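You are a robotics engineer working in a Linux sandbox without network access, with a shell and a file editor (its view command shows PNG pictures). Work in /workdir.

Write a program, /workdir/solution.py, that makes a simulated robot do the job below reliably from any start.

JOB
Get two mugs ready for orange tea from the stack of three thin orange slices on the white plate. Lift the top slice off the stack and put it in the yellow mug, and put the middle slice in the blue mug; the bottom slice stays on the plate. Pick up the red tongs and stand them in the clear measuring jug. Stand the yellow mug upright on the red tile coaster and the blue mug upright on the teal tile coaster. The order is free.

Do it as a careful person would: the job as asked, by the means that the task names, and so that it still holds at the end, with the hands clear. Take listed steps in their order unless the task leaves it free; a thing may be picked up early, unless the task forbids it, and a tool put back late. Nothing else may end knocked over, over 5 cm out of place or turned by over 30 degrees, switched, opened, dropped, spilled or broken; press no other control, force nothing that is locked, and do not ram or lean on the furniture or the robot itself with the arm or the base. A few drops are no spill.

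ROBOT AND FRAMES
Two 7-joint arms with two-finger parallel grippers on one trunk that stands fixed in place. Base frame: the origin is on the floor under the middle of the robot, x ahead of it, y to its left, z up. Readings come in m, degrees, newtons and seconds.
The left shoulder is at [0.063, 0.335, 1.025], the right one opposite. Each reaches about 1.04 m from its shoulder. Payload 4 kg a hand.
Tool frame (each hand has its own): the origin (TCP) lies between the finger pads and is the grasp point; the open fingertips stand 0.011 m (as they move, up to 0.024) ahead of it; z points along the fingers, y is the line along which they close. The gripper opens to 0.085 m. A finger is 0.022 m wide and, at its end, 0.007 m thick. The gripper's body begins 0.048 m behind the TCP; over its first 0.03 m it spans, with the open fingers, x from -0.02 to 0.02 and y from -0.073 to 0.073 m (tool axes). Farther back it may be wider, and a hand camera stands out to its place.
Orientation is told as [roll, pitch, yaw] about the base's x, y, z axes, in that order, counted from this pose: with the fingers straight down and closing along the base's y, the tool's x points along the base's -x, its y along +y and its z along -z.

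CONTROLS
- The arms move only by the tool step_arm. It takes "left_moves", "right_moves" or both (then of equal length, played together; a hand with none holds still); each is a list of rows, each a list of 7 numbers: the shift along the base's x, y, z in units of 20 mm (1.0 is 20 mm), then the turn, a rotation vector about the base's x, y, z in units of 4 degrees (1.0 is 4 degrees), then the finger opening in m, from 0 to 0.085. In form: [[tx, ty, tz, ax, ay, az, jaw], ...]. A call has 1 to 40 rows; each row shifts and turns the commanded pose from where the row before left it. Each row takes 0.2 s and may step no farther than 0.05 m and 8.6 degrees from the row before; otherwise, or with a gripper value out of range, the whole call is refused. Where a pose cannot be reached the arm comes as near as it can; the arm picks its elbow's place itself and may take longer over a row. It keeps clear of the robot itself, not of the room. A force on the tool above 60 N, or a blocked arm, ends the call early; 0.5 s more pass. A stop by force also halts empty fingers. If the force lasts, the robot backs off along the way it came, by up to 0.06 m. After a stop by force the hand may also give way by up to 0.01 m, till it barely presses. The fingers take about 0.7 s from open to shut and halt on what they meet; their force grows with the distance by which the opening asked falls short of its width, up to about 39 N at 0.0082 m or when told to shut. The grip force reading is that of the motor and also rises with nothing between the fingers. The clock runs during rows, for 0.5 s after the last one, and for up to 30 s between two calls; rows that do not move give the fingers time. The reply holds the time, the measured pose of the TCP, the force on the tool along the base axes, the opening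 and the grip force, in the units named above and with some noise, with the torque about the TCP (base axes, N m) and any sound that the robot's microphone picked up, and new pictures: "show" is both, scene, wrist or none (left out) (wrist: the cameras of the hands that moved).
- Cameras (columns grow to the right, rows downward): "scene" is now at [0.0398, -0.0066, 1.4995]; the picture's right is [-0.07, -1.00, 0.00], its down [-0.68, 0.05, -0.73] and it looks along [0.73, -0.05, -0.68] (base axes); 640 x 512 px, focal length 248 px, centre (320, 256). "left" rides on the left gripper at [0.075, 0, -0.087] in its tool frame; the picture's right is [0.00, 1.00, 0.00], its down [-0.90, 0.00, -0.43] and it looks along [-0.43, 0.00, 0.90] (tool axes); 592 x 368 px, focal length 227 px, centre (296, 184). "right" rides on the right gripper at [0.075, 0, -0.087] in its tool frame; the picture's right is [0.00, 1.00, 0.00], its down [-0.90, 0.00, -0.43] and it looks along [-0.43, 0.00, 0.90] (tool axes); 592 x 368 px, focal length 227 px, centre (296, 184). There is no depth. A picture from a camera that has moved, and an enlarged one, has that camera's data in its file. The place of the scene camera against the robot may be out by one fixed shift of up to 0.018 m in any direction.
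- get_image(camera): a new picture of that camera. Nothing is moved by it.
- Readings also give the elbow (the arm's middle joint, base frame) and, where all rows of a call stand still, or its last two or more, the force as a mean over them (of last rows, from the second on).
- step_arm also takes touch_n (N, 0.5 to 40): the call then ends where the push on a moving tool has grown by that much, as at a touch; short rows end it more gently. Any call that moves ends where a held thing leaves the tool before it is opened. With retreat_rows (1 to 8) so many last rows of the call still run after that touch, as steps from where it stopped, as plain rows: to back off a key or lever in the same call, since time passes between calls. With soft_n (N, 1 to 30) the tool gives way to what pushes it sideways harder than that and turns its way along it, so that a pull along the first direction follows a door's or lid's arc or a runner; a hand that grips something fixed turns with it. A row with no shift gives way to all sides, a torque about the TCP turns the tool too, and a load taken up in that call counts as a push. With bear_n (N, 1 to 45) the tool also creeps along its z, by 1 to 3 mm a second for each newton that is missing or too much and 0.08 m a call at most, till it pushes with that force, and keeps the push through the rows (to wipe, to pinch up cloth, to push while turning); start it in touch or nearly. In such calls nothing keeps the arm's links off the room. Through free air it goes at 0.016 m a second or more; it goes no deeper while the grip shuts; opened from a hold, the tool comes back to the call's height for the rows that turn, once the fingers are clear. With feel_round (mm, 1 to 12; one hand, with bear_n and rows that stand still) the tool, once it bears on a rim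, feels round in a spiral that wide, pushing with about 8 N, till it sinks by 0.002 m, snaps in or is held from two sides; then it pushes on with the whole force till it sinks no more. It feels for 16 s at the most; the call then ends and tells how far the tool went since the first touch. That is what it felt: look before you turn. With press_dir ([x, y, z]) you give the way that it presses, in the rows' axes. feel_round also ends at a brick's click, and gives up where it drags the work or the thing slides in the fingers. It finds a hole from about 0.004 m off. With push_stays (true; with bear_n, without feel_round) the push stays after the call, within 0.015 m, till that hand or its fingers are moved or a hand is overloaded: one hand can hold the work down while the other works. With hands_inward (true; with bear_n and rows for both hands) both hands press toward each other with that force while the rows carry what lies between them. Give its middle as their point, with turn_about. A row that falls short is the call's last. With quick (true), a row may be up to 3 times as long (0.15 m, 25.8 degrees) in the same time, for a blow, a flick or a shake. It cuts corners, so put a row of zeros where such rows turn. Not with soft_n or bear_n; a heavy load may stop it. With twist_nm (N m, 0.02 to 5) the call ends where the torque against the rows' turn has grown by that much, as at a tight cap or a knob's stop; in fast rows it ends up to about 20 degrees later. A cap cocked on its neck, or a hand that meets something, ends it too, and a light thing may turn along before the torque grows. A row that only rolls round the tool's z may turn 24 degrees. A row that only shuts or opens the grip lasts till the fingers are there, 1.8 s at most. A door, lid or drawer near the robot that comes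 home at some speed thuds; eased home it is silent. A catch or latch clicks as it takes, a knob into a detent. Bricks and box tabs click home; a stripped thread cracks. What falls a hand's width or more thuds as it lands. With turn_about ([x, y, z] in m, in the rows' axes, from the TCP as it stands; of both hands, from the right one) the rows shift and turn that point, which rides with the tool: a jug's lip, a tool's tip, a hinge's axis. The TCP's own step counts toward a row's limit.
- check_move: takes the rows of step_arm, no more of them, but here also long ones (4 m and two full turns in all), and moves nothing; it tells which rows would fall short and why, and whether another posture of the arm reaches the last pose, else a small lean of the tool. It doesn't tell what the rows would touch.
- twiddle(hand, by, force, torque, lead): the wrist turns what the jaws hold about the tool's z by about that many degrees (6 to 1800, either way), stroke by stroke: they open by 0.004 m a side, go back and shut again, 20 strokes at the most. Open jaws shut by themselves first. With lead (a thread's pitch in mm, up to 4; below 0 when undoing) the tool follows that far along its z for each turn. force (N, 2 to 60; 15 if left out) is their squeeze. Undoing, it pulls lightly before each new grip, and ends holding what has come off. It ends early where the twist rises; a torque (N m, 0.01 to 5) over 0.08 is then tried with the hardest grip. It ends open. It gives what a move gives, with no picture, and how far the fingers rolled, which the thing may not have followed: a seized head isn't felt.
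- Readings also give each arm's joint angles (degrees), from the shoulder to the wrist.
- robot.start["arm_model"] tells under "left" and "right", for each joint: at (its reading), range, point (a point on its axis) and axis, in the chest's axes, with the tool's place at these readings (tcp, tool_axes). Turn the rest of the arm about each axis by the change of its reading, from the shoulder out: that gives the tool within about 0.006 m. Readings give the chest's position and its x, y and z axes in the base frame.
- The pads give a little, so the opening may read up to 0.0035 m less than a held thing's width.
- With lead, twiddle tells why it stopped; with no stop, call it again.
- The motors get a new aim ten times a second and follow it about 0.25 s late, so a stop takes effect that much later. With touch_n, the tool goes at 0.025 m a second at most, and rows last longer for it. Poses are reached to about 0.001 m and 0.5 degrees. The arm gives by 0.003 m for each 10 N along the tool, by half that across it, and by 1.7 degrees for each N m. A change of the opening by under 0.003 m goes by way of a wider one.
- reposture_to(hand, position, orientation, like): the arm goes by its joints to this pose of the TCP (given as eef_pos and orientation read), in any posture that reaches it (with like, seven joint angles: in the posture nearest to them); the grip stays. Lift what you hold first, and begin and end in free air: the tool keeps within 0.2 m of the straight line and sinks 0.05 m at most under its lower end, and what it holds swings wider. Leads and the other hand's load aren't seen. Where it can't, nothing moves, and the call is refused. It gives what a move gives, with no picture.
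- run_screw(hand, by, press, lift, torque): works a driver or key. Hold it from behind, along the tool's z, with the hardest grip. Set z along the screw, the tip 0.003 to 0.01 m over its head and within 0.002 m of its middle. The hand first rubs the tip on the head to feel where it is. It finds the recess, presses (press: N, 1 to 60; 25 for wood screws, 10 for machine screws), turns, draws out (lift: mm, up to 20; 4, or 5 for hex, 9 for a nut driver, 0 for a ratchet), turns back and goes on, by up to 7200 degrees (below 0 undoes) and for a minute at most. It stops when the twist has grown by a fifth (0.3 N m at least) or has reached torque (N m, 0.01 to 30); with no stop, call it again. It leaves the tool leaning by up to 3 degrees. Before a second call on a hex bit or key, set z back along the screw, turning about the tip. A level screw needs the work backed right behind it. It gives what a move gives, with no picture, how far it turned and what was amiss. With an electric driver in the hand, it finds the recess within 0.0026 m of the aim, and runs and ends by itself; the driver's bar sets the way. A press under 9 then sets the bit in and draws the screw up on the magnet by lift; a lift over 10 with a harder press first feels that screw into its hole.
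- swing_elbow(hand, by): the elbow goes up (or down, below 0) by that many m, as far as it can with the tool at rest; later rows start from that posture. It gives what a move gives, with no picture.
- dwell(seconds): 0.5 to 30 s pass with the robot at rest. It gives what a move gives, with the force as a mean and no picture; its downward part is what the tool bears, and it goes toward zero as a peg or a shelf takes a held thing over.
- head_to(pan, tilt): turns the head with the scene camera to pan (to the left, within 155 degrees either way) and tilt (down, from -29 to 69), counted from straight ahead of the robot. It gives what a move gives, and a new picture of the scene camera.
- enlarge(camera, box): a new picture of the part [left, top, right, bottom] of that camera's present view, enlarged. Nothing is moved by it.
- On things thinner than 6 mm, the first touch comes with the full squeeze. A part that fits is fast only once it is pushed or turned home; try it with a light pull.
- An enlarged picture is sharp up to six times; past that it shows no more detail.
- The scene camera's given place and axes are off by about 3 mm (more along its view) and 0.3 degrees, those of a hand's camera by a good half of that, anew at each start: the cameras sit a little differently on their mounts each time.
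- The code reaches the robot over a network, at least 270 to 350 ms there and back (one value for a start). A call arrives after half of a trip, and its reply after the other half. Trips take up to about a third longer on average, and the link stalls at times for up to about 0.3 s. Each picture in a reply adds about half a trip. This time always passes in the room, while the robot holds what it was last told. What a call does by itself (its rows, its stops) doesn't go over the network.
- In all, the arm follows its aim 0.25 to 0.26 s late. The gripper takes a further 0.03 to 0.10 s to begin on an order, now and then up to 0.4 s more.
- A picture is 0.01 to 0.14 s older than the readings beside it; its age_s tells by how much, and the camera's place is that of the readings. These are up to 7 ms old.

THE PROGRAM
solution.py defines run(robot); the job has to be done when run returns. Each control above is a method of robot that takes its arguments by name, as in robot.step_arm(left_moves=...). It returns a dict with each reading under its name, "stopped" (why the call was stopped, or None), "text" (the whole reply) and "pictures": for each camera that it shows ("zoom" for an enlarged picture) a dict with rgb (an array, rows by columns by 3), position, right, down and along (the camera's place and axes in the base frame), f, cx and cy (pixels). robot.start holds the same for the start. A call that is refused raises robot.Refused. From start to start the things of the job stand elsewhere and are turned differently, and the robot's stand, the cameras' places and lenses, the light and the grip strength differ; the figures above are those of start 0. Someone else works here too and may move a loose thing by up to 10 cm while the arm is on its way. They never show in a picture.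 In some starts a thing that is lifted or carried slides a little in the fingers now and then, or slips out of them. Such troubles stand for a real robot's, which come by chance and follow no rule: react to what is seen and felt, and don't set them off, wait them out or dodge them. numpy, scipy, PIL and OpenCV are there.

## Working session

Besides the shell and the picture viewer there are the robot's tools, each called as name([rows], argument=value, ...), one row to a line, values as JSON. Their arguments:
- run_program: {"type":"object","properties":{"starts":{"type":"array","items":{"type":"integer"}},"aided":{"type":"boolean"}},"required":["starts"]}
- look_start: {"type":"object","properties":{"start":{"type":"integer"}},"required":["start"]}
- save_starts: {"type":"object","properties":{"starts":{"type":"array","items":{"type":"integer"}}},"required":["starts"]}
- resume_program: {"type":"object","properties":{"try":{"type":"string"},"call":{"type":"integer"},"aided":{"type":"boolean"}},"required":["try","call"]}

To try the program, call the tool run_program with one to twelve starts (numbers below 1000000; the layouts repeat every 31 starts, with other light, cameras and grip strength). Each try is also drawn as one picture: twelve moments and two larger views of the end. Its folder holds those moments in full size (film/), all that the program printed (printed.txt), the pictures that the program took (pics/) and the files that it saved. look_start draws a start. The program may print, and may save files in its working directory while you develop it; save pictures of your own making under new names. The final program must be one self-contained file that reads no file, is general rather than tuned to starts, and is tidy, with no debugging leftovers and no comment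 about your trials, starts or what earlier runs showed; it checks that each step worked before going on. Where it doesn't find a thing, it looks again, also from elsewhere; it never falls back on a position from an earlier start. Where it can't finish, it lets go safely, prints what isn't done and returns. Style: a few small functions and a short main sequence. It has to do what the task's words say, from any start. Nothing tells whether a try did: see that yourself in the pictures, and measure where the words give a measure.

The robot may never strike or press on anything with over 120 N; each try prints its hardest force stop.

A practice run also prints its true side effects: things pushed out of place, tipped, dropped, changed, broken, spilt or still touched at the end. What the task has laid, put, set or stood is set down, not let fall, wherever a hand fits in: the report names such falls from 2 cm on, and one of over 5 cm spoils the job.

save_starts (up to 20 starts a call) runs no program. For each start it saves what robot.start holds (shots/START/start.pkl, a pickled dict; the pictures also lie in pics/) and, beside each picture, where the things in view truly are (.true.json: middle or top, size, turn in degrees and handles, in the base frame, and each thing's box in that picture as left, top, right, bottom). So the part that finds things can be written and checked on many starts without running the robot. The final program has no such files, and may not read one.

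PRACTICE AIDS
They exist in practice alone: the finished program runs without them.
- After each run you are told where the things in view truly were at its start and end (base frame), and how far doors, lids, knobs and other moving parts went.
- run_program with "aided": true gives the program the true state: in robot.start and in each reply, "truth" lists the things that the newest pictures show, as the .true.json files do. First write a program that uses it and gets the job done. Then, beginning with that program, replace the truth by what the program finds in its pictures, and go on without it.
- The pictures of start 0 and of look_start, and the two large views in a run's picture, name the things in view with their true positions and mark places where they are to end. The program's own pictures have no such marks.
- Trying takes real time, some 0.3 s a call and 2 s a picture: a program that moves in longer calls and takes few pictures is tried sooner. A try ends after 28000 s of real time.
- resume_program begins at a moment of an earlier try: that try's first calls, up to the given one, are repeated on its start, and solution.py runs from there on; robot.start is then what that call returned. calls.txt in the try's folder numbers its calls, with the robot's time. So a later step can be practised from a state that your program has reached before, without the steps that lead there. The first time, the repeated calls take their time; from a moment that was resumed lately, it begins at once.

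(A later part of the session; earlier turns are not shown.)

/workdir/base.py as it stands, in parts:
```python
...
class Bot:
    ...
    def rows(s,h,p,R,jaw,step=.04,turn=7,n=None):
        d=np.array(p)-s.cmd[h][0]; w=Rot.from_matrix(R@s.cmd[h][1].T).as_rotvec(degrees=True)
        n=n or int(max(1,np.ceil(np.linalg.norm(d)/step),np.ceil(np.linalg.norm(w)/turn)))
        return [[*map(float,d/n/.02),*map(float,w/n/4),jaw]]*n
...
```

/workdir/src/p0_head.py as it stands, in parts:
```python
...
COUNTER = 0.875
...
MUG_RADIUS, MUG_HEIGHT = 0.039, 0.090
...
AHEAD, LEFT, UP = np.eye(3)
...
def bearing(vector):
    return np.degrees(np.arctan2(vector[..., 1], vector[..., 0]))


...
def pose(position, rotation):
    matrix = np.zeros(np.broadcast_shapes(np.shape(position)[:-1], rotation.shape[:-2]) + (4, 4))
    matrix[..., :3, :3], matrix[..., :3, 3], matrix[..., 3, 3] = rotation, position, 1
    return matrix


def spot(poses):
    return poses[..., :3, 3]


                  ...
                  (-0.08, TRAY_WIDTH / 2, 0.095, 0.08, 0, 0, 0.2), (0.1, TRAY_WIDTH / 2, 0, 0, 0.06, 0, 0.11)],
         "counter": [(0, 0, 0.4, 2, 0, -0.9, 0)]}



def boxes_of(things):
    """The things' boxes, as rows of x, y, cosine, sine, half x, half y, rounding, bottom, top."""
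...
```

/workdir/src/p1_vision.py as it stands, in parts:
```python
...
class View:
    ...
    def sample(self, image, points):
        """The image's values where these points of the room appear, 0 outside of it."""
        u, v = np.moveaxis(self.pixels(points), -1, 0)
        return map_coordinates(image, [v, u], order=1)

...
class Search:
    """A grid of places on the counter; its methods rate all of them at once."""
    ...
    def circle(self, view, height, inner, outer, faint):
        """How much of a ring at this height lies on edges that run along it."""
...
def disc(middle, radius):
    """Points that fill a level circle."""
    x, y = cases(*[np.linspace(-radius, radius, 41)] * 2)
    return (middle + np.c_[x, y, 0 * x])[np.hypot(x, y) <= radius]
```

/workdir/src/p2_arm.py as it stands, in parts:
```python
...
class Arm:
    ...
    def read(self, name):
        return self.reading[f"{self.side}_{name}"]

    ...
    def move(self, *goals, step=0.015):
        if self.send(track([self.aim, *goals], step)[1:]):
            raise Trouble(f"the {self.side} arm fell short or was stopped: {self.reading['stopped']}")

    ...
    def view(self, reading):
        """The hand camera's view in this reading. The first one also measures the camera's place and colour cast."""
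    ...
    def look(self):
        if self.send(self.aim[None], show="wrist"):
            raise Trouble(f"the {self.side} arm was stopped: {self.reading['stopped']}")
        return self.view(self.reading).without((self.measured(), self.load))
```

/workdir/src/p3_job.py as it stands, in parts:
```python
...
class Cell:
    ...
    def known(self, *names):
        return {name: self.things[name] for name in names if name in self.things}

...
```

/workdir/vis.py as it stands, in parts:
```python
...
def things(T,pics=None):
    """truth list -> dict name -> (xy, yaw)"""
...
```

```bash
cd /workdir && cat src/p3_job.py
```

```text
# ---------------------------------------------------------------- what is known of the counter

MUGS, COASTERS = ("yellow mug", "blue mug"), ("red coaster", "teal coaster")
NAMES = ("tray", *MUGS, *COASTERS, "stack", "stray slice", "plate", "jug", "tongs")
# The match that confirms a thing where it is expected, and the one that tells anew where it is.
ENOUGH = {"tray": (0.3, 0.4), "mug": (0.3, 0.45), "coaster": (0.2, 0.55), "stack": (0.3, 0.45), "slice": (0.1, 0.15),
          "plate": (0.25, 0.42), "jug": (0.2, 0.32), "tongs": (0.5, 0.72), "stood": (0.5, 0.5)}
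# Where the left hand looks from (x, y, z, tilt), and the right one opposite; the second round is for doubtful cases.
ROUNDS = (((0.35, 0.24, 1.25, 27), (0.64, 0.22, 1.22, 38)), ((0.42, 0.46, 1.25, 25), (0.5, 0.14, 1.27, 20)))


class Cell:
    """The two arms, the things as they were last seen, and the mugs that have their slice."""

    def __init__(self, robot):
        self.robot, self.arms = robot, [Arm(robot, side) for side in ("left", "right")]
        self.things, self.filled = {}, set()

    def known(self, *names):
        return {name: self.things[name] for name in names if name in self.things}

    def places(self, *names):
        return [thing.at for thing in self.known(*names).values()]

    def boxes(self, *without, **added):
        things = {name: thing for name, thing in self.things.items() if name not in without}
        return boxes_of({**things, **added, "counter": Thing(np.append(WORK_MIDDLE, COUNTER))})

    def stack_top(self):
        return PLATE_FLOOR + SLICE_THICK * (3 - len(self.filled))

    def find(self, name, views, near):
        """The best match for the thing of this name: near a place, or anywhere."""
        colour, _, kind = name.rpartition(" ")
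        if kind == "mug":
            mug = find_mug(views, colour, near)
            on_tile = any(apart(mug.at, tile) < 0.05 for tile in self.places(*COASTERS))
            return find_mug(views, colour, mug.at, 0.025, TILE_HEIGHT) if on_tile else mug
        views, tray = [view.beside_mugs(self.places(*MUGS)) for view in views], boxes_of(self.known("tray"))
        if kind == "coaster":
            return find_coaster(views, colour, near)
        if kind == "stack":
            unmoved = near is not None and find_slices(views, self.stack_top(), tray, near, 0.012)
            return unmoved if unmoved and unmoved.match > 0.55 else find_slices(views, self.stack_top(), tray, near)
        if kind == "slice":
            stack = [(pose(np.append(at[:2], COUNTER), np.eye(3)), STACK_BODY) for at in self.places("stack")]
            return find_slices([view.without(*stack) for view in views], 0.02, tray, near)
        if kind == "jug":
            return find_jug(views, boxes_of(self.known("tray", "plate", *MUGS, *COASTERS)), near)
        return {"plate": find_plate, "tongs": find_tongs, "tray": find_tray}[kind](views, near)

    def notice(self, name, found):
        """Takes in a sighting. Tells whether it shows the thing."""
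        confirming, telling = ENOUGH[name.split()[-1]]
        if found.match > telling:
            self.things[name] = found
        return name in self.things and found.match > confirming and apart(found.at, self.things[name].at) < 0.02

    def tour(self, stations):
        """Takes the hands, as mirror images, from rest to these stations and back. Gives their views."""
        stops, views = [REST, *(pose(station[:3], aimed(0, station[3])) for station in stations), REST], []
        for start, goal in zip(stops, stops[1:]):
            poses = np.concatenate([track([start, goal], 0.04), goal[None]])
            reading = self.robot.step_arm(left_moves=rows_through(poses, OPEN).tolist(),
                                          right_moves=rows_through(MIRROR @ poses @ MIRROR, OPEN).tolist(),
                                          show="none" if goal is REST else "wrist")
            if goal is not REST:
                views += [arm.view(reading) for arm in self.arms]
        return views

    def survey(self, thorough=False):
        """Finds all things afresh from above, and from further places if asked or if one is missing."""
        for arm in self.arms:
            arm.unwind()
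        views, missing = self.tour(ROUNDS[0]), NAMES
        if not thorough:
            missing = self.recognise(views)
        if set(missing) - {"stray slice"}:
            missing = self.recognise(views + self.tour(ROUNDS[1]))
        for name in missing:
            self.things.pop(name, None)

    def recognise(self, views):
        """Looks for each thing where it was, then anywhere. Tells which are missing."""
        missing = [name for name in NAMES
                   if not any(self.notice(name, self.find(name, views, near)) for near in (*self.places(name), None))]
        self.things.pop("tongs stood", None)
        if "jug" not in missing and ("tongs" in missing or self.things["tongs"].match < 0.85):
            if self.notice("tongs stood", find_stood_tongs(views, self.things["jug"])):
                self.things.pop("tongs", None)
                return set(missing) - {"tongs"}
        return missing

    def glance(self, view, skip=None):
        """Corrects the places of the things that this one view shows. Tells which they are."""
        seen = set()
        for name, known in self.known(*NAMES[1:]).items():
            if name != skip and view.sample(np.ones_like(view.free), known.at[None])[0]:
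                found = self.find(name, [view], known.at)
                if self.notice(name, found if name == "tongs" else replace(found, turn=known.turn)):
                    seen.add(name)
        return seen


# ---------------------------------------------------------------- the errands

@dataclass
class Grasps:
    """Ways to take a thing: the hand's pose, the thing's frame, the opening beforehand and a cost, for each."""
    poses: np.ndarray
    frames: np.ndarray
    jaws: np.ndarray
    costs: np.ndarray


def fingertip_depth(rotation, jaw):
    """How far the lowest corner of the fingers lies under the TCP."""
    return abs(rotation[..., 2, 0]) * 0.011 + abs(rotation[..., 2, 1]) * (jaw / 2 + 0.007) - rotation[..., 2, 2] * finger_reach(jaw)


class Errand:
    """Bringing one thing, the load, to another, the goal. A subclass tells how it is taken and how it is put."""

    def __init__(self, cell, load, goal, words):
        self.cell, self.load, self.goal, self.words = cell, load, goal, words
        self.tries, self.chance = 0, np.random.default_rng(0)

    def ready(self):
        return self.load in self.cell.things and self.goal in self.cell.things

    def standoff(self, poses):
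        return backed(poses, 0.075)

    def retreat(self, poses):
        return self.standoff(poses)

    def opened(self, poses, jaw):
        return poses

    def put_costs(self, arm, start, held):
        """The hand's poses at the goal for each way of holding the load, and their costs when coming from start."""
        targets, costs = self.targets()
        boxes = self.boxes_at_goal()
        places = targets @ np.linalg.inv(held)[..., None, :, :]
        costs = costs + cost_of(margins(carried(raised(targets, self.entry), self.body), self.body[:, 3], boxes))
        for poses, share in ((places, 1), (raised(places, self.entry), 0.5), (self.retreat(places), 0.5)):
            costs = costs + share * arm.cost(poses, hand_body(self.parting), boxes)
        start = start[..., None, :, :]
        wrist_midway = arm.limits(blend(start, places, 0.5))[0][..., -1:]
        return places, costs + cost_of(wrist_midway) + np.linalg.norm(turn_between(start, places), axis=-1) / 200

    def plan(self, arm, keep=None):
        """The cost, pose, opening and hold of this arm's best grasp. It keeps to the turn of a given pose if it can."""
        grasps, boxes = self.grasps(), self.boxes_at_load()
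        hands = np.array([hand_body(jaw) for jaw in grasps.jaws])[:, None]
        poses = [self.opened(grasps.poses, grasps.jaws), raised(grasps.poses, self.lift), self.standoff(grasps.poses)]
        costs = grasps.costs + arm.cost(np.stack(poses, 1), hands, boxes) @ (1, 0.5, 0.5)
        if keep is None:
            costs += 0.3 * (self.tries - 1) * self.chance.random(len(costs))
        else:
            costs += np.linalg.norm(turn_between(keep, grasps.poses), axis=-1).clip(max=10) / 10
        few = np.argsort(costs)[:50]
        held = np.linalg.inv(grasps.poses[few]) @ grasps.frames[few]
        costs = costs[few] + self.put_costs(arm, grasps.poses[few], held)[1].min(1)
        best = np.argmin(costs)
        return costs[best], grasps.poses[few[best]], grasps.jaws[few[best]], held[best]

    def approach(self):
        """Brings the better arm before the load, till a look from there confirms the grasp."""
        self.arm, plan = min(((arm, self.plan(arm)) for arm in self.cell.arms), key=lambda choice: choice[1][0])
        for _ in range(4):
            cost, grasp, self.arm.jaw, _ = plan
            if cost >= BARRED / 2:
                raise Trouble(f"there is no way to take the {self.load} to the {self.goal}")
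            self.arm.travel(self.standoff(grasp), self.cell.boxes())
            self.arm.raise_elbow()
            self.view = self.arm.look()
            if self.load not in self.cell.glance(self.view):
                raise Trouble(f"the {self.load} is not where it was")
            plan = cost, self.grasp, _, self.held = self.plan(self.arm, keep=grasp)
            if cost < BARRED / 2 and apart(spot(self.grasp), spot(grasp)) < 0.012 and np.linalg.norm(turn_between(grasp, self.grasp)) < 5:
                return
        raise Trouble(f"the {self.load} does not stay in one place")

    def best_place(self):
        places, costs = self.put_costs(self.arm, self.arm.aim, self.held)
        if costs.min() >= BARRED / 2:
            raise Trouble(f"there is no way to the {self.goal}")
        return places[np.argmin(costs)]

    def boxes_on_the_way(self):
        return self.cell.boxes(self.load)

    def deliver(self):
        """Carries the load over the goal, with a look at it on the way. Tells the hand's pose for putting it."""
        arm = self.arm
        for _ in range(4):
            place, before = self.best_place(), self.cell.things[self.goal]
            way = track([arm.aim, *arm.route(raised(place, self.entry), self.boxes_on_the_way())], 0.022)
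            far = np.flatnonzero(apart(spot(way), spot(place)) > self.sight)
            if len(far):
                arm.move(*way[:far[-1] + 1], step=0.023)
            self.cell.glance(arm.look(), skip=self.load)
            if apart(self.cell.things[self.goal].at, before.at) < 0.02:
                place = self.best_place()
                arm.travel(raised(place, self.entry), self.boxes_on_the_way())
                return place
        raise Trouble(f"the {self.goal} does not stay in one place")

    def carry_out(self):
        """Makes one try. Tells whether all of its steps went well."""
        self.tries += 1
        try:
            self.approach()
            self.take()
            self.arm.load = np.c_[carried(self.held, self.body), self.body[:, 3]]
            self.arm.move(raised(self.arm.aim, self.lift), step=0.008)
            if not self.arm.holds():
                raise Trouble(f"the {self.load} is not in the hand")
            self.put(self.deliver())
            return True
        except Trouble as trouble:
            print(f"Trouble: {trouble}.")
            with suppress(Trouble):
                self.give_up()
            return False
        finally:
            self.arm.jaw, self.arm.load = OPEN, self.arm.load[:0]
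            with suppress(Trouble):
                self.arm.travel(self.arm.rest, self.cell.boxes())

    def let_go(self):
        self.arm.grip(self.parting)
        self.arm.load = self.arm.load[:0]
        self.arm.move(self.retreat(self.arm.aim), step=0.01)

    def give_up(self):
        """Takes what is still in the hand back to where it came from, and frees the hand."""
        arm = self.arm
        if arm.holds():
            with suppress(Trouble):
                arm.travel(raised(self.grasp, self.lift), self.boxes_on_the_way())
            arm.feel(raised(arm.aim, spot(self.grasp)[2] - spot(arm.aim)[2] - 0.01), 3)
        if len(arm.load) or spot(arm.aim)[2] < COUNTER + MUG_HEIGHT:
            self.let_go()


class SliceErrand(Errand):
    """The slice on top of the stack, or one that has strayed from it, into a mug."""
    body, parting, sight, lift, entry = SLICE_BODY, 0.08, 0.09, 0.025, 0.02
    PINCH_DEPTH, lifted = 0.0062, False

    def done(self):
        return self.goal in self.cell.filled

    def ready(self):
        self.load = "stray slice" if "stray slice" in self.cell.things else "stack"
        return super().ready() and self.cell.filled >= set(MUGS[:MUGS.index(self.goal)])

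    def standoff(self, poses):
        """Higher up, with the camera where the fingers were."""
        return shifted(poses, 0.075 * UP - (poses[..., :3, :3] @ CAMERA) * (1, 1, 0))

    def pinch(self, face, rotation, jaw=2 * SLICE_RADIUS, depth=PINCH_DEPTH):
        """The hand's pose with its fingertips this far under a slice's face."""
        corner = rotation[..., 2] * finger_reach(jaw) - rotation[..., 0] * 0.008 * (rotation[..., 2, 0, None] > 0.05)
        return pose(face - corner * (1, 1, 0) + (fingertip_depth(rotation, jaw) - depth)[..., None] * UP, rotation)

    def grasps(self):
        """A stray slice may lean on the stack or on the plate's rim: the fingers close across that slope."""
        azimuth, tilt = cases(range(-180, 180, 15), (0, 10, 20, 30))
        face, costs = self.cell.things[self.load].at, tilt / 40
        for support, reach, weight in (("stack", 0.075, 6), ("plate", PLATE_RADIUS + 0.04, 1.5)):
            for place in self.cell.places(support):
                if self.load != "stack" and apart(face, place) < reach:
                    costs = costs + weight * np.sin(np.radians(azimuth - bearing(face - place))) ** 2
        return Grasps(self.pinch(face, aimed(azimuth, tilt)), pose(face, turned(UP, azimuth)), np.full(len(tilt), self.parting), costs)

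    def boxes_at_load(self):
        return self.cell.boxes("stack", "stray slice", "plate")

    def boxes_at_goal(self):
        return self.cell.boxes(self.load)

    def boxes_on_the_way(self):
        """A slice is not carried over the jug or the other mug, which it could fall into."""
        others = self.cell.known("jug", *(mug for mug in MUGS if mug != self.goal))
        return self.cell.boxes(self.load, **{f"{name} mouth": thing for name, thing in others.items()})

    def targets(self):
        azimuth, lean = cases(range(-180, 180, 15), (0, 8, 16, 24))
        height = MUG_HEIGHT + SLICE_THICK + 0.005 + SLICE_RADIUS * np.sin(np.radians(lean))
        return pose(self.cell.things[self.goal].at + height[:, None] * UP, turned(UP, azimuth) @ turned(-LEFT, lean)), lean / 60

    def feel_top(self, foot, rotation):
        """The height of the slice's face over the counter, felt with shut fingers."""
        arm, above = self.arm, self.pinch(foot, rotation, 0.0, -0.045)
        arm.jaw = 0.0
        arm.move(raised(above, 0.05), above)
        arm.feel(self.pinch(foot, rotation, 0.0, 0.002), 2.5, step=0.002)
        top = spot(arm.measured())[2] - fingertip_depth(rotation, 0.0) - COUNTER + 0.0005
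        arm.move(raised(arm.aim, 0.008))
        return top

    def take(self):
        arm, rotation, face = self.arm, self.grasp[:3, :3], self.cell.things[self.load].at
        if self.load == "stack":
            points = disc(face, 0.05)
            face = np.average(points, 0, self.view.sample(self.view.tint("orange"), points))
        foot = np.append(face[:2], COUNTER)
        top = self.feel_top(foot, rotation)
        if top < SLICE_THICK / 2 or self.load == "stack" and abs(top - self.cell.stack_top()) > SLICE_THICK / 2:
            raise Trouble(f"the {self.load} is not as high as it should be")
        stacked = any(apart(foot, stack) < 0.027 for stack in self.cell.places("stack"))
        depth = self.PINCH_DEPTH if stacked else top
        self.grasp = self.pinch(foot + top * UP, rotation, depth=depth)
        arm.grip(self.parting)
        arm.feel(raised(self.grasp, 0.003), 2.5, step=0.002) or arm.feel(self.grasp, 2.5, step=0.002)
        if spot(arm.measured())[2] > spot(self.grasp)[2] + depth - 0.003:
            raise Trouble("a finger came down on the slice")
        arm.grip(0.052)
        self.lifted = True

    def put(self, place):
        arm, mug = self.arm, self.cell.things[self.goal]
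        arm.move(place, step=0.008)
        if Search(mug.at, 0.008, 0.001).circle(arm.look(), mug.at[2] - COUNTER + MUG_HEIGHT, 0.0362, 0.0402, 0.12).max() < 0.15:
            arm.move(raised(place, self.entry))
            raise Trouble(f"the {self.goal} is not under the slice")
        self.let_go()
        if not self.look_inside():
            raise Trouble(f"the slice is not in the {self.goal}")

    def look_inside(self):
        """Tells, from above the mug, whether the slice lies in it, and notes it if so."""
        view = self.arm.look()
        ruddiness = np.median(view.sample(view.colour["ruddy"], disc(self.cell.things[self.goal].at + 0.014 * UP, 0.022)))
        if ruddiness > (0.42 if self.goal == "yellow mug" else 0.25):
            self.cell.filled.add(self.goal)
            self.cell.things.pop("stray slice", None)
        return self.done()

    def give_up(self):
        """A slice that was lost on the way may have fallen into its mug."""
        lost = self.lifted and not self.arm.holds()
        super().give_up()
        if lost:
            self.arm.travel(self.retreat(self.best_place()), self.cell.boxes())
            self.look_inside()


class MugErrand(Errand):
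    """A mug, held by its wall, onto a coaster."""
    body, parting, sight, lift, entry = MUG_BODY, OPEN, 0.14, 0.04, 0.032

    def done(self):
        places = self.cell.places(self.load, self.goal)
        return len(places) == 2 and apart(*places) < 0.015

    def grasps(self):
        azimuth, tilt = cases(range(-180, 180, 12), (25, 35, 45, 54, 62))
        mug, lean = self.cell.things[self.load], np.radians(tilt)
        under_rim = (0.039 - MUG_RADIUS * np.sin(lean)) / np.cos(lean)
        poses = pose(mug.at + (MUG_HEIGHT - under_rim)[:, None] * UP, aimed(azimuth, tilt))
        frames = np.broadcast_to(pose(mug.at, turned(UP, mug.turn)), poses.shape)
        return Grasps(poses, frames, np.full(len(tilt), OPEN), abs(tilt - 40) / 60)

    def boxes_at_load(self):
        return self.cell.boxes(self.load, handle=self.cell.things[self.load])

    def boxes_at_goal(self):
        return self.cell.boxes(self.load, self.goal)

    def targets(self):
        return pose(self.cell.things[self.goal].at + TILE_HEIGHT * UP, turned(UP, np.arange(0, 360, 12.0))), 0

    def take(self):
        arm = self.arm
        arm.move(self.standoff(self.grasp))
        touched = arm.feel(backed(self.grasp, 0.04), 4, 0.005) or arm.feel(self.grasp, 4, 0.005)
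        if touched and np.linalg.norm(spot(arm.aim) - spot(self.grasp)) > 0.008:
            raise Trouble(f"a finger met the {self.load}")
        if abs(arm.grip(0.0) - 2 * MUG_RADIUS) > 0.005:
            raise Trouble(f"the {self.load} is not between the fingers")

    def put(self, place):
        if not self.arm.feel(raised(place, -0.015), 4):
            raise Trouble(f"the {self.load} finds nothing to rest on")
        frame = self.arm.aim @ self.held
        self.cell.things[self.load] = Thing(spot(frame), bearing(frame[:3, 0]))
        self.let_go()


class TongsErrand(Errand):
    """The tongs, pinched shut near one end, on their other end into the jug."""
    body, parting, sight, lift, entry = TONGS_BODY, OPEN, 0.12, 0.04, 0.165

    def done(self):
        return "tongs stood" in self.cell.things

    def standoff(self, poses):
        return raised(backed(poses, 0.07), 0.02)

    def retreat(self, poses):
        return backed(poses, 0.13)

    def opened(self, poses, jaw):
        """Grasp poses raised by as much as the open fingers reach lower than the shut ones."""
        return raised(poses, (fingertip_depth(poses[..., :3, :3], jaw) - fingertip_depth(poses[..., :3, :3], 0.014)).clip(0))

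    def grasps(self):
        tongs = self.cell.things[self.load]
        along, pitch, side, flip = cases((-0.09, -0.06, 0.025, 0.055), range(-5, 56, 10), (-1, -0.5, 0, 0.5, 1), (0, 180))
        tips_down, gap = along < 0, 2 * tongs_half_gap(along)
        azimuth, roll = tongs.turn + 180 * ~tips_down, side * np.degrees(np.arcsin(0.013 / (gap + 0.01)))
        rotation = turned(heading(azimuth), roll) @ aimed(azimuth, pitch) @ turned(UP, flip)
        height = fingertip_depth(rotation, 0.014) + 0.004
        pinched, lower_end = (tongs.at + TONGS_AXIS * UP + s[:, None] * heading(tongs.turn)
                              for s in (along, np.where(tips_down, TONGS_TIP, TONGS_HINGE)))
        poses = pose(pinched + rotation[..., 2] * ((height - TONGS_AXIS) / rotation[..., 2, 2])[:, None], rotation)
        frames = pose(lower_end, turned(heading(azimuth), roll) @ turned(UP, azimuth))
        return Grasps(poses, frames, gap + 0.033, 0.8 * abs(side) + abs(pitch - 25) / 60 + 1.0 * ~tips_down)

    def boxes_at_load(self):
        return self.cell.boxes(self.load, spine=self.cell.things[self.load])

    def boxes_at_goal(self):
        return self.cell.boxes(self.load)

    def targets(self):
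        azimuth, lean = cases(range(0, 360, 15), (-17, 17))
        jug = self.cell.things[self.goal]
        feet = jug.at + JUG_FLOOR * UP - 0.01 * np.sign(lean)[:, None] * heading(azimuth)
        toward_spout = ramp(-np.sign(lean) * (heading(azimuth) @ heading(jug.turn)), 0.6, 0.9)
        return pose(feet, turned(UP, azimuth) @ turned(LEFT, 90 + lean)), toward_spout

    def take(self):
        arm, start = self.arm, self.opened(self.grasp, self.arm.jaw)
        arm.move(raised(start, 0.035))
        if arm.feel(start, 4, 0.005) and spot(arm.aim)[2] > spot(start)[2] + 0.008:
            raise Trouble("a finger came down on the tongs")
        jaws = np.linspace(arm.jaw, 0.014, 6)[1:]
        arm.send(shifted(self.opened(np.stack([self.grasp] * 5), jaws), spot(arm.aim) - spot(start)), jaws)
        if not 0.007 < arm.grip(0.0) < 0.03:
            raise Trouble("the tongs are not between the fingers")

    def put(self, place):
        arm = self.arm
        touched = arm.feel(raised(place, -0.02), 3, 0.005)
        if not touched or spot(arm.aim)[2] > spot(place)[2] + 0.035:
            arm.move(raised(place, self.entry))
            raise Trouble("the tongs do not come down on the jug's floor")
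        arm.send(np.stack([arm.aim] * 8), np.linspace(0.018, 0.06, 8))
        self.cell.things["tongs stood"] = self.cell.things[self.goal]
        del self.cell.things[self.load]
        self.let_go()


def next_errand(errands):
    """The first errand that can be done; one that keeps failing is put off, and in the end left."""
    left = [errand for errand in errands if not errand.done() and errand.ready() and errand.tries < 8]
    return min(left, key=lambda errand: errand.tries // 3, default=None)


def run(robot):
    cell = Cell(robot)
    cell.survey()
    slices = [SliceErrand(cell, "stack", mug, f"a slice in the {mug}") for mug in MUGS]
    mugs = [MugErrand(cell, mug, coaster, f"the {mug} on the {coaster}") for mug, coaster in zip(MUGS, COASTERS)]
    mugs.sort(key=lambda errand: -sum(place[0] for place in cell.places(errand.goal)))
    errands = [*slices, *mugs, TongsErrand(cell, "tongs", "jug", "the tongs in the jug")]
    while errand := next_errand(errands):
        cell.survey(thorough=not errand.carry_out())
    print("Not done:", ", ".join(errand.words for errand in errands if not errand.done()) or "nothing")
```

```bash
cd /workdir && cat src/dev.py mk.sh lg.py tp.py tv2.py; ls
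```

```text
# ================================================================ development wrapper (not part of the final program)
import time as _time, traceback as _tb, json as _json
_LOG = []
def _log(*a):
    _LOG.append(" ".join(str(x) for x in a)); open("log.txt", "a").write(_LOG[-1] + "\n")
def _r(v, k=1000): return "[" + " ".join("%.0f" % (k * x) if k == 1 else "%.1f" % (k * x) for x in np.ravel(v)) + "]"
class _Proxy:
    def __init__(s, robot):
        s.r = robot; s.start = robot.start; s.Refused = robot.Refused; s.aided = "truth" in robot.start; s.known = []; s.n = 0; s.cell = None; s.truth(robot.start)
    def truth(s, o, side=None):
        for t in o.get("truth", []):
            if not any(n in t["name"] for n in ("mug", "slice", "coaster", "jug", "tongs", "plate")): continue
            same = [k for k in s.known if k["name"] == t["name"]]
            d = [np.linalg.norm(np.subtract(k["centre"], t["centre"])) + abs(k.get("tilt", 0) - t.get("tilt", 0)) / 1000 for k in same]
            if not d or min(d) > 0.0019:
                extra = ""
                if side:
                    M = pose(o[side + "_eef_pos"], Rotation.from_euler("xyz", o[side + "_orientation"], degrees=True).as_matrix() @ np.diag([-1., 1, -1]))
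                    c = (np.linalg.inv(M) @ np.append(t["centre"], 1))[:3]
                    extra = "tool " + _r(c) if np.linalg.norm(c) < .2 else "dist %.2f" % np.linalg.norm(c)
                _log("      T", t["name"], t["centre"], "yaw", t.get("yaw"), "tilt", t.get("tilt"), t.get("foot_top_z"), extra)
                cap = {"orange slice": 3, "mug": 2, "tile coaster": 2}.get(t["name"], 1)
                now = [u["centre"] for u in o["truth"] if u["name"] == t["name"]]
                if len(same) >= cap:
                    gone = [k for k in same if not any(np.linalg.norm(np.subtract(k["centre"], c)) < .0019 for c in now)] or same
                    s.known.remove(min(gone, key=lambda k: np.linalg.norm(np.subtract(k["centre"], t["centre"]))))
                s.known.append(t)
    def step_arm(s, **kw):
        side = "left" if "left_moves" in kw else "right"; rows = np.array(kw[side + "_moves"]); s.n += 1
        arm = [a for a in _ARMS if a.side == side][0]
        if s.aided and TRUTH_EVERY and "show" not in kw and spot(arm.aim)[2] + rows[:, 2].sum() * .02 < 1.21 + .2 * len(arm.load): kw["show"] = "scene"
        o = s.r.step_arm(**kw)
        goal = spot(arm.aim) + rows[:, :3].sum(0) * .02
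        notes = [l for l in o["text"].split("\n") if "out of reach" in l or "sound" in l or "heard" in l]
        _log(s.n, "t%.0f" % o["clock"], side[0], len(rows), "touch" if "touch_n" in kw else "", np.round(goal, 3), "err", _r(o[side + "_eef_pos"] - goal), "jaw %.3f w %.4f g %.0f" % (rows[-1, -1], o[side + "_width"], o[side + "_gripper_force"]), "F", _r(o[side + "_force"], 1), "J", _r(o[side + "_joint angles"], 1), (o["stopped"] or "")[:110], *notes)
        s.truth(o, side); return o
    def __getattr__(s, name):
        def call(**kw):
            s.n += 1; o = getattr(s.r, name)(**kw); _log(s.n, name, kw); s.truth(o); return o
        return call
_ARMS = []; TRUTH_EVERY = True
def _wrap(cls, name, after=None, before=None):
    f = getattr(cls, name)
    def g(self, *a, **k):
        if before: before(self, *a, **k)
        t = _time.process_time(); o = f(self, *a, **k)
        if after: after(self, o, _time.process_time() - t, *a, **k)
        return o
    setattr(cls, name, g)
def _desc(p):
    z = p[:3, 2]; return "%s az%.0f t%.0f xaz%.0f" % (np.round(spot(p), 3), bearing(z), np.degrees(np.arccos(np.clip(-z[2], -1, 1))), bearing(p[:3, 0]))
_wrap(Arm, "__init__", lambda s, o, t, *a: _ARMS.append(s))
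_wrap(Cell, "find", lambda s, o, t, name, views, near: _log("    F", name, None if o.at is None else np.round(o.at, 4), "%.0f m%.2f" % (o.turn, o.match), "" if near is None or o.at is None else "d" + _r(o.at - near), "%.1fs" % t) if o.match > .15 or len(views) > 2 else None)
_wrap(Errand, "plan", lambda s, o, t, arm, keep=None: _log("  PLAN", arm.side, "%.2f" % o[0], _desc(o[1]), "%.1fs" % t))
_wrap(Errand, "best_place", lambda s, o, t: _log("  PLACE", _desc(o)))
_wrap(Errand, "carry_out", lambda s, o, t: _log("END", {k: v for k, v in vars(s).items() if k in ("rim", "inside", "note")}), lambda s: _log("ERRAND", s.words))
_wrap(Cell, "survey", None, lambda s: _log("SURVEY"))
_wrap(Trouble, "__init__", None, lambda s, *a: _log("TROUBLE", *a))
_wrap(SliceErrand, "feel_top", lambda s, o, t, r: _log("  TOP %.4f" % o))
_run = run
def run(robot):
    open("log.txt", "w")
    try: _run(_Proxy(robot))
    except BaseException as e:
        if not isinstance(e, Exception): raise
        _log(_tb.format_exc()); print(_tb.format_exc()[-600:])
#!/bin/sh
cat src/p0_head.py src/p1_vision.py src/p2_arm.py src/p3_job.py > core.py
if [ "$1" = dev ]; then cat core.py src/dev.py > solution.py; elif [ "$1" = final ]; then cp core.py solution.py; fi
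import sys,re
def show(path, lo=0, hi=10**9, brief=False):
    insurvey=False; n=0
    for l in open(path):
        l=l.rstrip()
        m=re.match(r'(\d+) ',l)
        if m: n=int(m.group(1))
        if not lo<=n<=hi: continue
        if l.startswith('SURVEY'): insurvey=True; continue
        if l.startswith('ERRAND'): insurvey=False
        if insurvey and not (l.startswith('      T') or l.startswith('TROUBLE') or 'stopped' in l or 'reach' in l or re.search(r'F (stack|stray|tongs stood).* m0\.[3-9]',l)): continue
        if 'drawer' in l or 'rattan' in l: continue
        if l.startswith('    F') and not insurvey:
            d=re.search(r'd\[(\S+) (\S+)',l)
            if brief and d and abs(float(d.group(1)))+abs(float(d.group(2)))<8: continue
        if brief and m and not ('stopped' in l or 'reach' in l or 'sound' in l): continue
        l=re.sub(r'stopped in row (\d+) \(\w+ hand\): the force on the tool changed.*',r'TOUCH r\1',l)
        l=re.sub(r'; the commanded pose.*','',l)
        if not ('stopped' in l or 'reach' in l): l=re.sub(r' J \[.*?\]','',l)
        print(re.sub(r' +',' ',l)[:220])
a=sys.argv[1:]; b='-b' in a; a=[x for x in a if x!='-b']
show('runs/%s/log.txt'%a[0], *map(int,a[1:]), brief=b)
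import pickle,core as S,numpy as np,time,sys
class Fake:
    def __init__(s):
        s.start={'left_eef_pos':[.35,.6,1.25],'left_orientation':[0,0,0],'right_eef_pos':[.35,-.6,1.25],'right_orientation':[0,0,0]}
def desc(p):
    z=p[:3,2]; az=S.bearing(z); tl=np.degrees(np.arccos(-z[2])); r=S.turn_between(S.pose(np.zeros(3),S.aimed(az,tl)),p)
    return 'az%4.0f t%3.0f r%4.0f'%(az,tl,r@z)
def trial(L,tag,quiet=False):
    cell=S.Cell.__new__(S.Cell); cell.arms=[S.Arm(Fake(),h) for h in('left','right')]; cell.filled=set()
    cell.things={k:S.Thing(v[0].copy(),v[1]) for k,v in L.items()}
    slices=[S.SliceErrand(cell,'stack',m,'') for m in S.MUGS]; mugs=[S.MugErrand(cell,m,c,'') for m,c in zip(S.MUGS,S.COASTERS)]
    mugs.sort(key=lambda e:-cell.things[e.goal].at[0]); res=[]
    for e in slices+mugs+[S.TongsErrand(cell,'tongs','jug','')]:
        t=time.time(); e.tries=1
        for a in cell.arms: a.aim=a.rest; a.load=a.load[:0]; a.jaw=.085
        arm,pl=min(((a,e.plan(a)) for a in cell.arms),key=lambda c:c[1][0]); cost,g,arm.jaw,e.held=pl; e.arm=arm
        msg=''
        try:
            if cost>=50: raise S.Trouble('no plan')
            arm.route(e.standoff(g),cell.boxes()); arm.aim=S.raised(g,e.lift); arm.jaw={'S':.055,'M':.078,'T':.014}[type(e).__name__[0]]
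            arm.load=np.c_[S.carried(e.held,e.body),e.body[:,3]]; p=e.best_place()
            w=arm.route(S.raised(p,e.entry),cell.boxes(e.load)); ln=np.linalg.norm(np.diff(S.spot(np.concatenate([arm.aim[None],w])),axis=0),axis=1).sum()
            fr=g@e.held
            msg='%s | %s rise %.2f len %.2f'%(desc(g),desc(p),S.spot(w)[:,2].max()-S.spot(arm.aim)[2],ln)
            if isinstance(e,S.SliceErrand): cell.filled.add(e.goal); cell.things['stack'].at[2]-=.008
            elif isinstance(e,S.MugErrand): f=p@e.held; cell.things[e.load]=S.Thing(S.spot(f),S.bearing(f[:3,0]))
            else:
                msg+=' tips' if fr[:3,0]@S.heading(cell.things['tongs'].turn)>0 else ' HINGE'
                msg+=' pitch %.0f'%np.degrees(np.arcsin(e.held[2,0]))+' roll %.0f'%np.degrees(np.arcsin(g[2,1]))
                cell.things['tongs stood']=cell.things['jug']; del cell.things['tongs']
            arm.aim=e.standoff(p); arm.load=arm.load[:0]; arm.jaw=.085; arm.route(arm.rest.copy(),cell.boxes())
        except S.Trouble as x: msg+=' !!! '+str(x)
        res.append((cost,msg))
        if not quiet or '!!!' in msg: print(tag,e.load[:6],e.goal[:6],arm.side[0],'%.1f'%cost,msg,'%.1fs'%(time.time()-t),flush=True)
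    return res
if __name__=='__main__':
    L=pickle.load(open('layouts.pkl','rb'))
    for s in L:
        if len(sys.argv)<2 or str(s) in sys.argv: trial(L[s],s)
import sys,time,glob,re,os
from vis import *
from tv import S,tool,views,err
def run_views(d):
    cal={}
    for h in('left','right'):
        p=load([f for f in sorted(glob.glob(d+'/pics/*_%s.png'%h))][1]); v=S.View(p,.085); cal[h]=(S.camera_shift([v],[tool(p)]),v.cast)
    def mk(f,jaw=.085):
        if '/' not in f: f=d+'/pics/'+f+'.png'
        p=load(f); sh,cast=cal[f.split('_')[-1][:-4]]; return S.View(p,jaw,tool(p)[:3,:3]@sh,cast)
    return mk
def stackbody(top): return np.vstack([S.ring(.032,0,.002),S.ring(.032,S.PLATE_FLOOR-top,.002)])
if __name__=='__main__':
    for s,P,T in surveys():
        t=time.time(); V=views(P); vs=V['left'][0]+V['right'][0]
        tr=S.find_tray(vs); tp=[tr.at+(x,y,0) for x in(-.13,0,.13) for y in(.06,.15)]
        Y,B=S.find_mug(vs,'yellow'),S.find_mug(vs,'blue'); ft=[Y.at,B.at]; ws=[v.beside_mugs(ft) for v in vs]
        sl=S.find_slices(ws,.029,tp); R,Te=S.find_coaster(ws,'red'),S.find_coaster(ws,'teal'); pl=S.find_plate(vs,sl.at)
        st=S.find_slices([v.without((S.pose(sl.at,np.eye(3)),stackbody(.029))) for v in ws],.02,tp)
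        tk=ft+[sl.at,pl.at,R.at,Te.at]+tp; J=S.find_jug(vs,tk); J2=S.find_jug(vs,tk+[J.at])
        print('%2d'%s,'|s',err(sl,T['slice'],turn=0),[ '%.2f'%S.find_slices([v],.029,(),sl.at,.004).match for v in ws],'stray %.2f'%st.match,np.round(st.at[:2],2),'jug %.2f next %.2f'%(J.match,J2.match),np.round(J.at[:2],2),np.round(J2.at[:2],2),np.round(tr.at[:2],2),flush=True)
base.py
col.py
core.py
crop.py
explore1.py
explore2.py
explore3.py
lay.py
layouts.pkl
lg.py
mk.sh
mont.py
old1
pics
runs
shots
solution.py
src
start0
t1.py
t2.py
t3.py
t4.py
tools_list.py
tp.py
tv.py
tv2.py
v
vis.py
```

```bash
cd /workdir && cat > src/dev.py <<'EOF'


# ================================================================ development wrapper (not part of the final program)
import time as _time, traceback as _tb, json as _json
CLOCK_CAP = 900
def _log(*a):
    open("log.txt", "a").write(" ".join(str(x) for x in a) + "\n")
def _r(v, k=1000): return "[" + " ".join("%.0f" % (k * x) if k == 1 else "%.1f" % (k * x) for x in np.ravel(v)) + "]"
class _Cap(Exception): pass
class _Proxy:
    def __init__(s, robot):
        s.r = robot; s.start = robot.start; s.Refused = robot.Refused; s.aided = "truth" in robot.start; s.known = []; s.n = 0; s.clock = 0; s.truth(robot.start)
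    def truth(s, o, side=None):
        for t in o.get("truth", []):
            if not any(n in t["name"] for n in ("mug", "slice", "coaster", "jug", "tongs", "plate")) or "rattan" in t["name"] or "drawer" in t["name"]: continue
            same = [k for k in s.known if k["name"] == t["name"]]
            d = [np.linalg.norm(np.subtract(k["centre"], t["centre"])) + abs(k.get("tilt", 0) - t.get("tilt", 0)) / 1000 for k in same]
            if not d or min(d) > 0.0019:
                extra = ""
                if side:
                    M = pose(o[side + "_eef_pos"], Rotation.from_euler("xyz", o[side + "_orientation"], degrees=True).as_matrix() @ np.diag([-1., 1, -1]))
                    c = (np.linalg.inv(M) @ np.append(t["centre"], 1))[:3]
                    extra = "tool " + _r(c) if np.linalg.norm(c) < .2 else "dist %.2f" % np.linalg.norm(c)
                _log("      T", t["name"], t["centre"], "yaw", t.get("yaw"), "tilt", t.get("tilt"), t.get("foot_top_z"), extra)
                cap = {"orange slice": 3, "mug": 2, "tile coaster": 2}.get(t["name"], 1)
                now = [u["centre"] for u in o["truth"] if u["name"] == t["name"]]
                if len(same) >= cap:
                    gone = [k for k in same if not any(np.linalg.norm(np.subtract(k["centre"], c)) < .0019 for c in now)] or same
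                    s.known.remove(min(gone, key=lambda k: np.linalg.norm(np.subtract(k["centre"], t["centre"]))))
                s.known.append(t)
    def step_arm(s, **kw):
        if s.clock > CLOCK_CAP: raise _Cap()
        side = "left" if "left_moves" in kw else "right"; rows = np.array(kw[side + "_moves"]); s.n += 1
        arm = [a for a in _ARMS if a.side == side][0]
        o = s.r.step_arm(**kw); s.clock = o["clock"]
        notes = [l for l in o["text"].split("\n") if "out of reach" in l or "sound" in l or "heard" in l]
        if "left_moves" in kw and "right_moves" in kw:
            _log(s.n, "t%.0f" % o["clock"], "both", len(rows), o["left_eef_pos"], o["right_eef_pos"], "J", _r(o["left_joint angles"], 1), _r(o["right_joint angles"], 1), (o["stopped"] or "")[:110], *notes)
        else:
            _log(s.n, "t%.0f" % o["clock"], side[0], len(rows), "touch" if "touch_n" in kw else "look" if "show" in kw else "", np.round(o[side + "_eef_pos"], 3), "err", _r(o[side + "_eef_pos"] - spot(arm.aim)), "jaw %.3f w %.4f g %.0f" % (rows[-1, -1], o[side + "_width"], o[side + "_gripper_force"]), "F", _r(o[side + "_force"], 1), "J", _r(o[side + "_joint angles"], 1), (o["stopped"] or "")[:110], *notes)
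        s.truth(o, side); return o
    def __getattr__(s, name):
        def call(**kw):
            s.n += 1
            try: o = getattr(s.r, name)(**kw)
            except s.Refused as e:
                _log(s.n, name, kw.get("hand"), "REFUSED stopped", str(e)[:160]); raise
            h = kw.get("hand")
            _log(s.n, "t%.0f" % o.get("clock", 0), name, h, *(("J", _r(o[h + "_joint angles"], 1), o[h + "_eef_pos"]) if h else ()), o.get("stopped") or ""); s.truth(o); return o
        return call
_ARMS = []
def _wrap(cls, name, after=None, before=None):
    f = getattr(cls, name)
    def g(self, *a, **k):
        if before: before(self, *a, **k)
        t = _time.process_time(); o = f(self, *a, **k)
        if after: after(self, o, _time.process_time() - t, *a, **k)
        return o
    setattr(cls, name, g)
def _desc(p):
    z = p[:3, 2]; return "%s az%.0f t%.0f xaz%.0f" % (np.round(spot(p), 3), bearing(z), np.degrees(np.arccos(np.clip(-z[2], -1, 1))), bearing(p[:3, 0]))
_wrap(Arm, "__init__", lambda s, o, t, *a: _ARMS.append(s))
_wrap(Cell, "find", lambda s, o, t, name, views, near: _log("    F", name, np.round(o.at, 4), "%.0f m%.2f" % (o.turn, o.match), "" if near is None else "d" + _r(o.at - near), "%.1fs" % t) if o.match > .1 or len(views) > 2 else None)
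_wrap(Errand, "plan", lambda s, o, t, arm, keep=None: _log("  PLAN", arm.side, "%.2f" % o[0], _desc(o[1]), "%.1fs" % t))
_wrap(Errand, "best_place", lambda s, o, t: _log("  PLACE", _desc(o), "%.1fs" % t))
_wrap(Errand, "carry_out", lambda s, o, t: _log("END", o), lambda s: _log("ERRAND", s.words))
_wrap(Cell, "survey", None, lambda s, *a, **k: _log("SURVEY", k))
_wrap(Trouble, "__init__", None, lambda s, *a: _log("TROUBLE", *a))
_wrap(SliceErrand, "feel_top", lambda s, o, t, *a: _log("  TOP %.4f" % o, np.round(a[0][:2], 4)))
def _logged(name, text):
    f = globals()[name]
    def g(*a, **k):
        o = f(*a, **k); _log("  V", name, text(o)); return o
    globals()[name] = g
_logged("find_stood_tongs", lambda o: "%.2f" % o.match)
_logged("rim_match", lambda o: "%.2f" % o)
_logged("ruddiness", lambda o: "%.2f" % o)
_run = run
def run(robot):
    open("log.txt", "w")
    try: _run(_Proxy(robot))
    except BaseException as e:
        if not isinstance(e, Exception): raise
        _log(_tb.format_exc()); print(_tb.format_exc()[-600:])
EOF
python3 - <<'EOF'
import re
p='src/p1_vision.py'; s=open(p).read()
s=s.rstrip('\n')+'''


def rim_match(view, mug):
    """How plainly the view shows this mug's rim at its place."""
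    return Search(mug.at, 0.008, 0.001).circle(view, mug.at[2] - COUNTER + MUG_HEIGHT, 0.0362, 0.0402, 0.12).max()


def ruddiness(view, mug):
    """How warm the colour on this mug's floor is, seen from above."""
    return np.median(view.sample(view.colour["ruddy"], disc(mug.at + 0.014 * UP, 0.022)))


'''
open(p,'w').write(s)
p='src/p3_job.py'; s=open(p).read()
s=s.replace('''        arm, mug = self.arm, self.cell.things[self.goal]
        arm.move(place, step=0.008)
        if Search(mug.at, 0.008, 0.001).circle(arm.look(), mug.at[2] - COUNTER + MUG_HEIGHT, 0.0362, 0.0402, 0.12).max() < 0.15:
''','''        arm = self.arm
        arm.move(place, step=0.008)
        if rim_match(arm.look(), self.cell.things[self.goal]) < 0.15:
''')
s=s.replace('''        view = self.arm.look()
        ruddiness = np.median(view.sample(view.colour["ruddy"], disc(self.cell.things[self.goal].at + 0.014 * UP, 0.022)))
        if ruddiness > (0.42 if self.goal == "yellow mug" else 0.25):
''','''        if ruddiness(self.arm.look(), self.cell.things[self.goal]) > (0.42 if self.goal == "yellow mug" else 0.25):
''')
open(p,'w').write(s.rstrip('\n')+'\n')
p='src/p0_head.py'; s=open(p).read()
s=s.replace('0, -0.9, 0)]}\n\n\n\n','0, -0.9, 0)]}\n\n\n')
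open(p,'w').write(s.rstrip('\n')+'\n\n\n')
p='src/p2_arm.py'; s=open(p).read()
open(p,'w').write(s.rstrip('\n')+'\n\n\n')
EOF
./mk.sh dev && python3 -c "import solution" && wc -l core.py && cat tv.py vis.py
```

```text
1148 core.py
import sys,time
from vis import *
src=open('src/p0_head.py').read()+open('src/p1_vision.py').read()
import types; S=types.ModuleType('S'); sys.modules['S']=S; exec(src,S.__dict__)
AL=np.array([-.4312,0,.9023]); DN=np.array([-.9023,0,-.4312]); CM=np.array([[0,1.,0],DN,AL])
def tool(p):
    R=np.array([p['right'],p['down'],p['along']]).T@CM; M=np.eye(4); M[:3,:3]=R; M[:3,3]=p['position']-R@[.075,0,-.087]; return M
def views(P):
    V={}
    for h in('left','right'):
        ps=[p for c,p in P[3:] if c==h][:2]; vs=[S.View(p,.085) for p in ps]; tt=[tool(p) for p in ps]
        sh=S.camera_shift(vs,tt)
        V[h]=([S.View(p,.085,t[:3,:3]@sh,vs[0].cast) for p,t in zip(ps,tt)],sh,vs)
    return V
def err(f,t,sym=360,turn=True):
    if isinstance(t,list): t=min(t,key=lambda m:np.linalg.norm(m[0]-f.at[:2]))
    return '%3.0f%3.0f'%tuple(1000*(f.at[:2]-t[0]))+('%4.0f'%((f.turn-t[1]+sym/2)%sym-sym/2) if turn else '')+' %.2f'%f.match
if __name__=='__main__':
    SH=[]
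    for s,P,T in surveys():
        t=time.time(); V=views(P); vs=V['left'][0]+V['right'][0]; SH+=[V['left'][1],V['right'][1]]
        if len(sys.argv)>1: vs=[S.View(P[7][1])]
        Y,B=S.find_mug(vs,'yellow'),S.find_mug(vs,'blue'); ft=[Y.at,B.at]; sl=S.find_slice(vs,.029,ft); pl=S.find_plate(vs,sl.at); tr=S.find_tray(vs); R,Te=S.find_coaster(vs,'red',ft),S.find_coaster(vs,'teal',ft)
        print('%2d'%s,'Y',err(Y,T['mugs'][0]),'|B',err(B,T['mugs'][1]),'|R',err(R,T['coasters'],90),'|T',err(Te,T['coasters'],90),'|J',err(S.find_jug(vs,ft+[sl.at,pl.at,R.at,Te.at]),T['jug']),'|t',err(S.find_tongs(vs),T['tongs']),'|s',err(sl,T['slice'],turn=0),'%.0f'%(1000*(sl.at[2]-.875)),'%.2f'%S.find_slice(vs,.01,ft+[sl.at]).match,'|p',err(pl,(T['slice'][0]+[.017,.03],0),turn=0),'|tr',err(tr,(T.get('gel',[np.zeros(2)])[0]+[.135,.03],0)),'%.1fs'%(time.time()-t),flush=True)
    print(np.mean(SH,0)*1000,np.std(SH,0)*1000)
import numpy as np, cv2, json, glob, pickle
def load(f):
    c=json.load(open(f[:-4]+'.json')); c={k:(np.array(v) if isinstance(v,list) else v) for k,v in c.items()}
    c['rgb']=cv2.imread(f)[...,::-1].copy(); return c
def proj(c,P):
    d=np.asarray(P,float)-c['position']; z=d@c['along']
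    return np.stack([c['cx']+c['f']*(d@c['right'])/z,c['cy']+c['f']*(d@c['down'])/z],-1)
def back(c,uv,z):
    uv=np.asarray(uv,float); d=c['along']+(uv[...,:1]-c['cx'])/c['f']*c['right']+(uv[...,1:]-c['cy'])/c['f']*c['down']
    return c['position']+d*(z-c['position'][2])/d[...,2:]
def ortho(c,ctr,z,half,res,yaw=0,img=None):
    hx,hy=(half,half) if np.isscalar(half) else half
    a=np.arange(-hx,hx+1e-9,res); b=np.arange(hy,-hy-1e-9,-res); A,B=np.meshgrid(a,b); t=np.radians(yaw)
    P=np.stack([ctr[0]+A*np.cos(t)-B*np.sin(t),ctr[1]+A*np.sin(t)+B*np.cos(t),A*0+z],-1)
    uv=(proj(c,P)-.5).astype(np.float32)
    return cv2.remap(c['rgb'] if img is None else img,uv[...,0],uv[...,1],cv2.INTER_CUBIC)
def grid(im,res,step=.01):
    im=im.copy(); h,w=im.shape[:2]; k=step/res
    for i in range(-40,41):
        col=(0,255,0) if i==0 else ((0,255,255) if i%5==0 else (255,255,255))
        x=int(round((w-1)/2+i*k)); y=int(round((h-1)/2+i*k))
        for j in range(-40,41):
            yy=int(round((h-1)/2+j*k))
            if 0<=x<w and 0<=yy<h: cv2.circle(im,(x,yy),1 if (i%5 or j%5) else 2,(0,255,0) if i==0 or j==0 else (0,255,255),-1)
    return im
def truth(s):
    seen={}
    for c in ['scene','left','right']:
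        for th in json.load(open(f'shots/{s}/pics/000_{c}.true.json'))['things']: seen[(th['name'],tuple(th['centre']))]=th
    return list(seen.values())
def unit(d): return np.array([np.cos(np.radians(d)),np.sin(np.radians(d))])
def things(T,pics=None):
    """truth list -> dict name -> (xy, yaw)"""
    out={}; mugs=[]; co=[]
    for t in T:
        c=np.array(t['centre'][:2]); n=t['name']; y=t.get('yaw',0)
        if n=='mug': mugs.append((c-.0180*unit(y),y))
        elif n=='tile coaster': co.append((c,y))
        elif n=='measuring jug': out['jug']=(c-.014*unit(y),y)
        elif n=='tongs': out['tongs']=(c-.0175*unit(y+90),y)
        elif n=='orange slice': out['slice']=(c,0)
        elif n=='hand gel bottle': out['gel']=(c,0)
    mugs.sort(key=lambda m:-m[0][1])
    out['mugs']=mugs; out['coasters']=co
    return out
def dataset():
    D=[]
    for d in sorted(glob.glob('shots/*'),key=lambda p:int(p.split('/')[1])):
        s=int(d.split('/')[1]); st=pickle.load(open(d+'/start.pkl','rb'))
        for c,p in st['pictures'].items(): D.append((s,c,p,things(truth(s))))
    return D
def surveys():
    out=[]
    for d in sorted(glob.glob('runs/00[45]_*'),key=lambda p:int(p.split('start')[1])):
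        T=things(json.load(open(d+'/truth.json'))); F=sorted(glob.glob(d+'/pics/*.png'))
        out.append((int(d.split('start')[1]),[(f.split('_')[-1][:-4],load(f)) for f in F],T))
    return out
```

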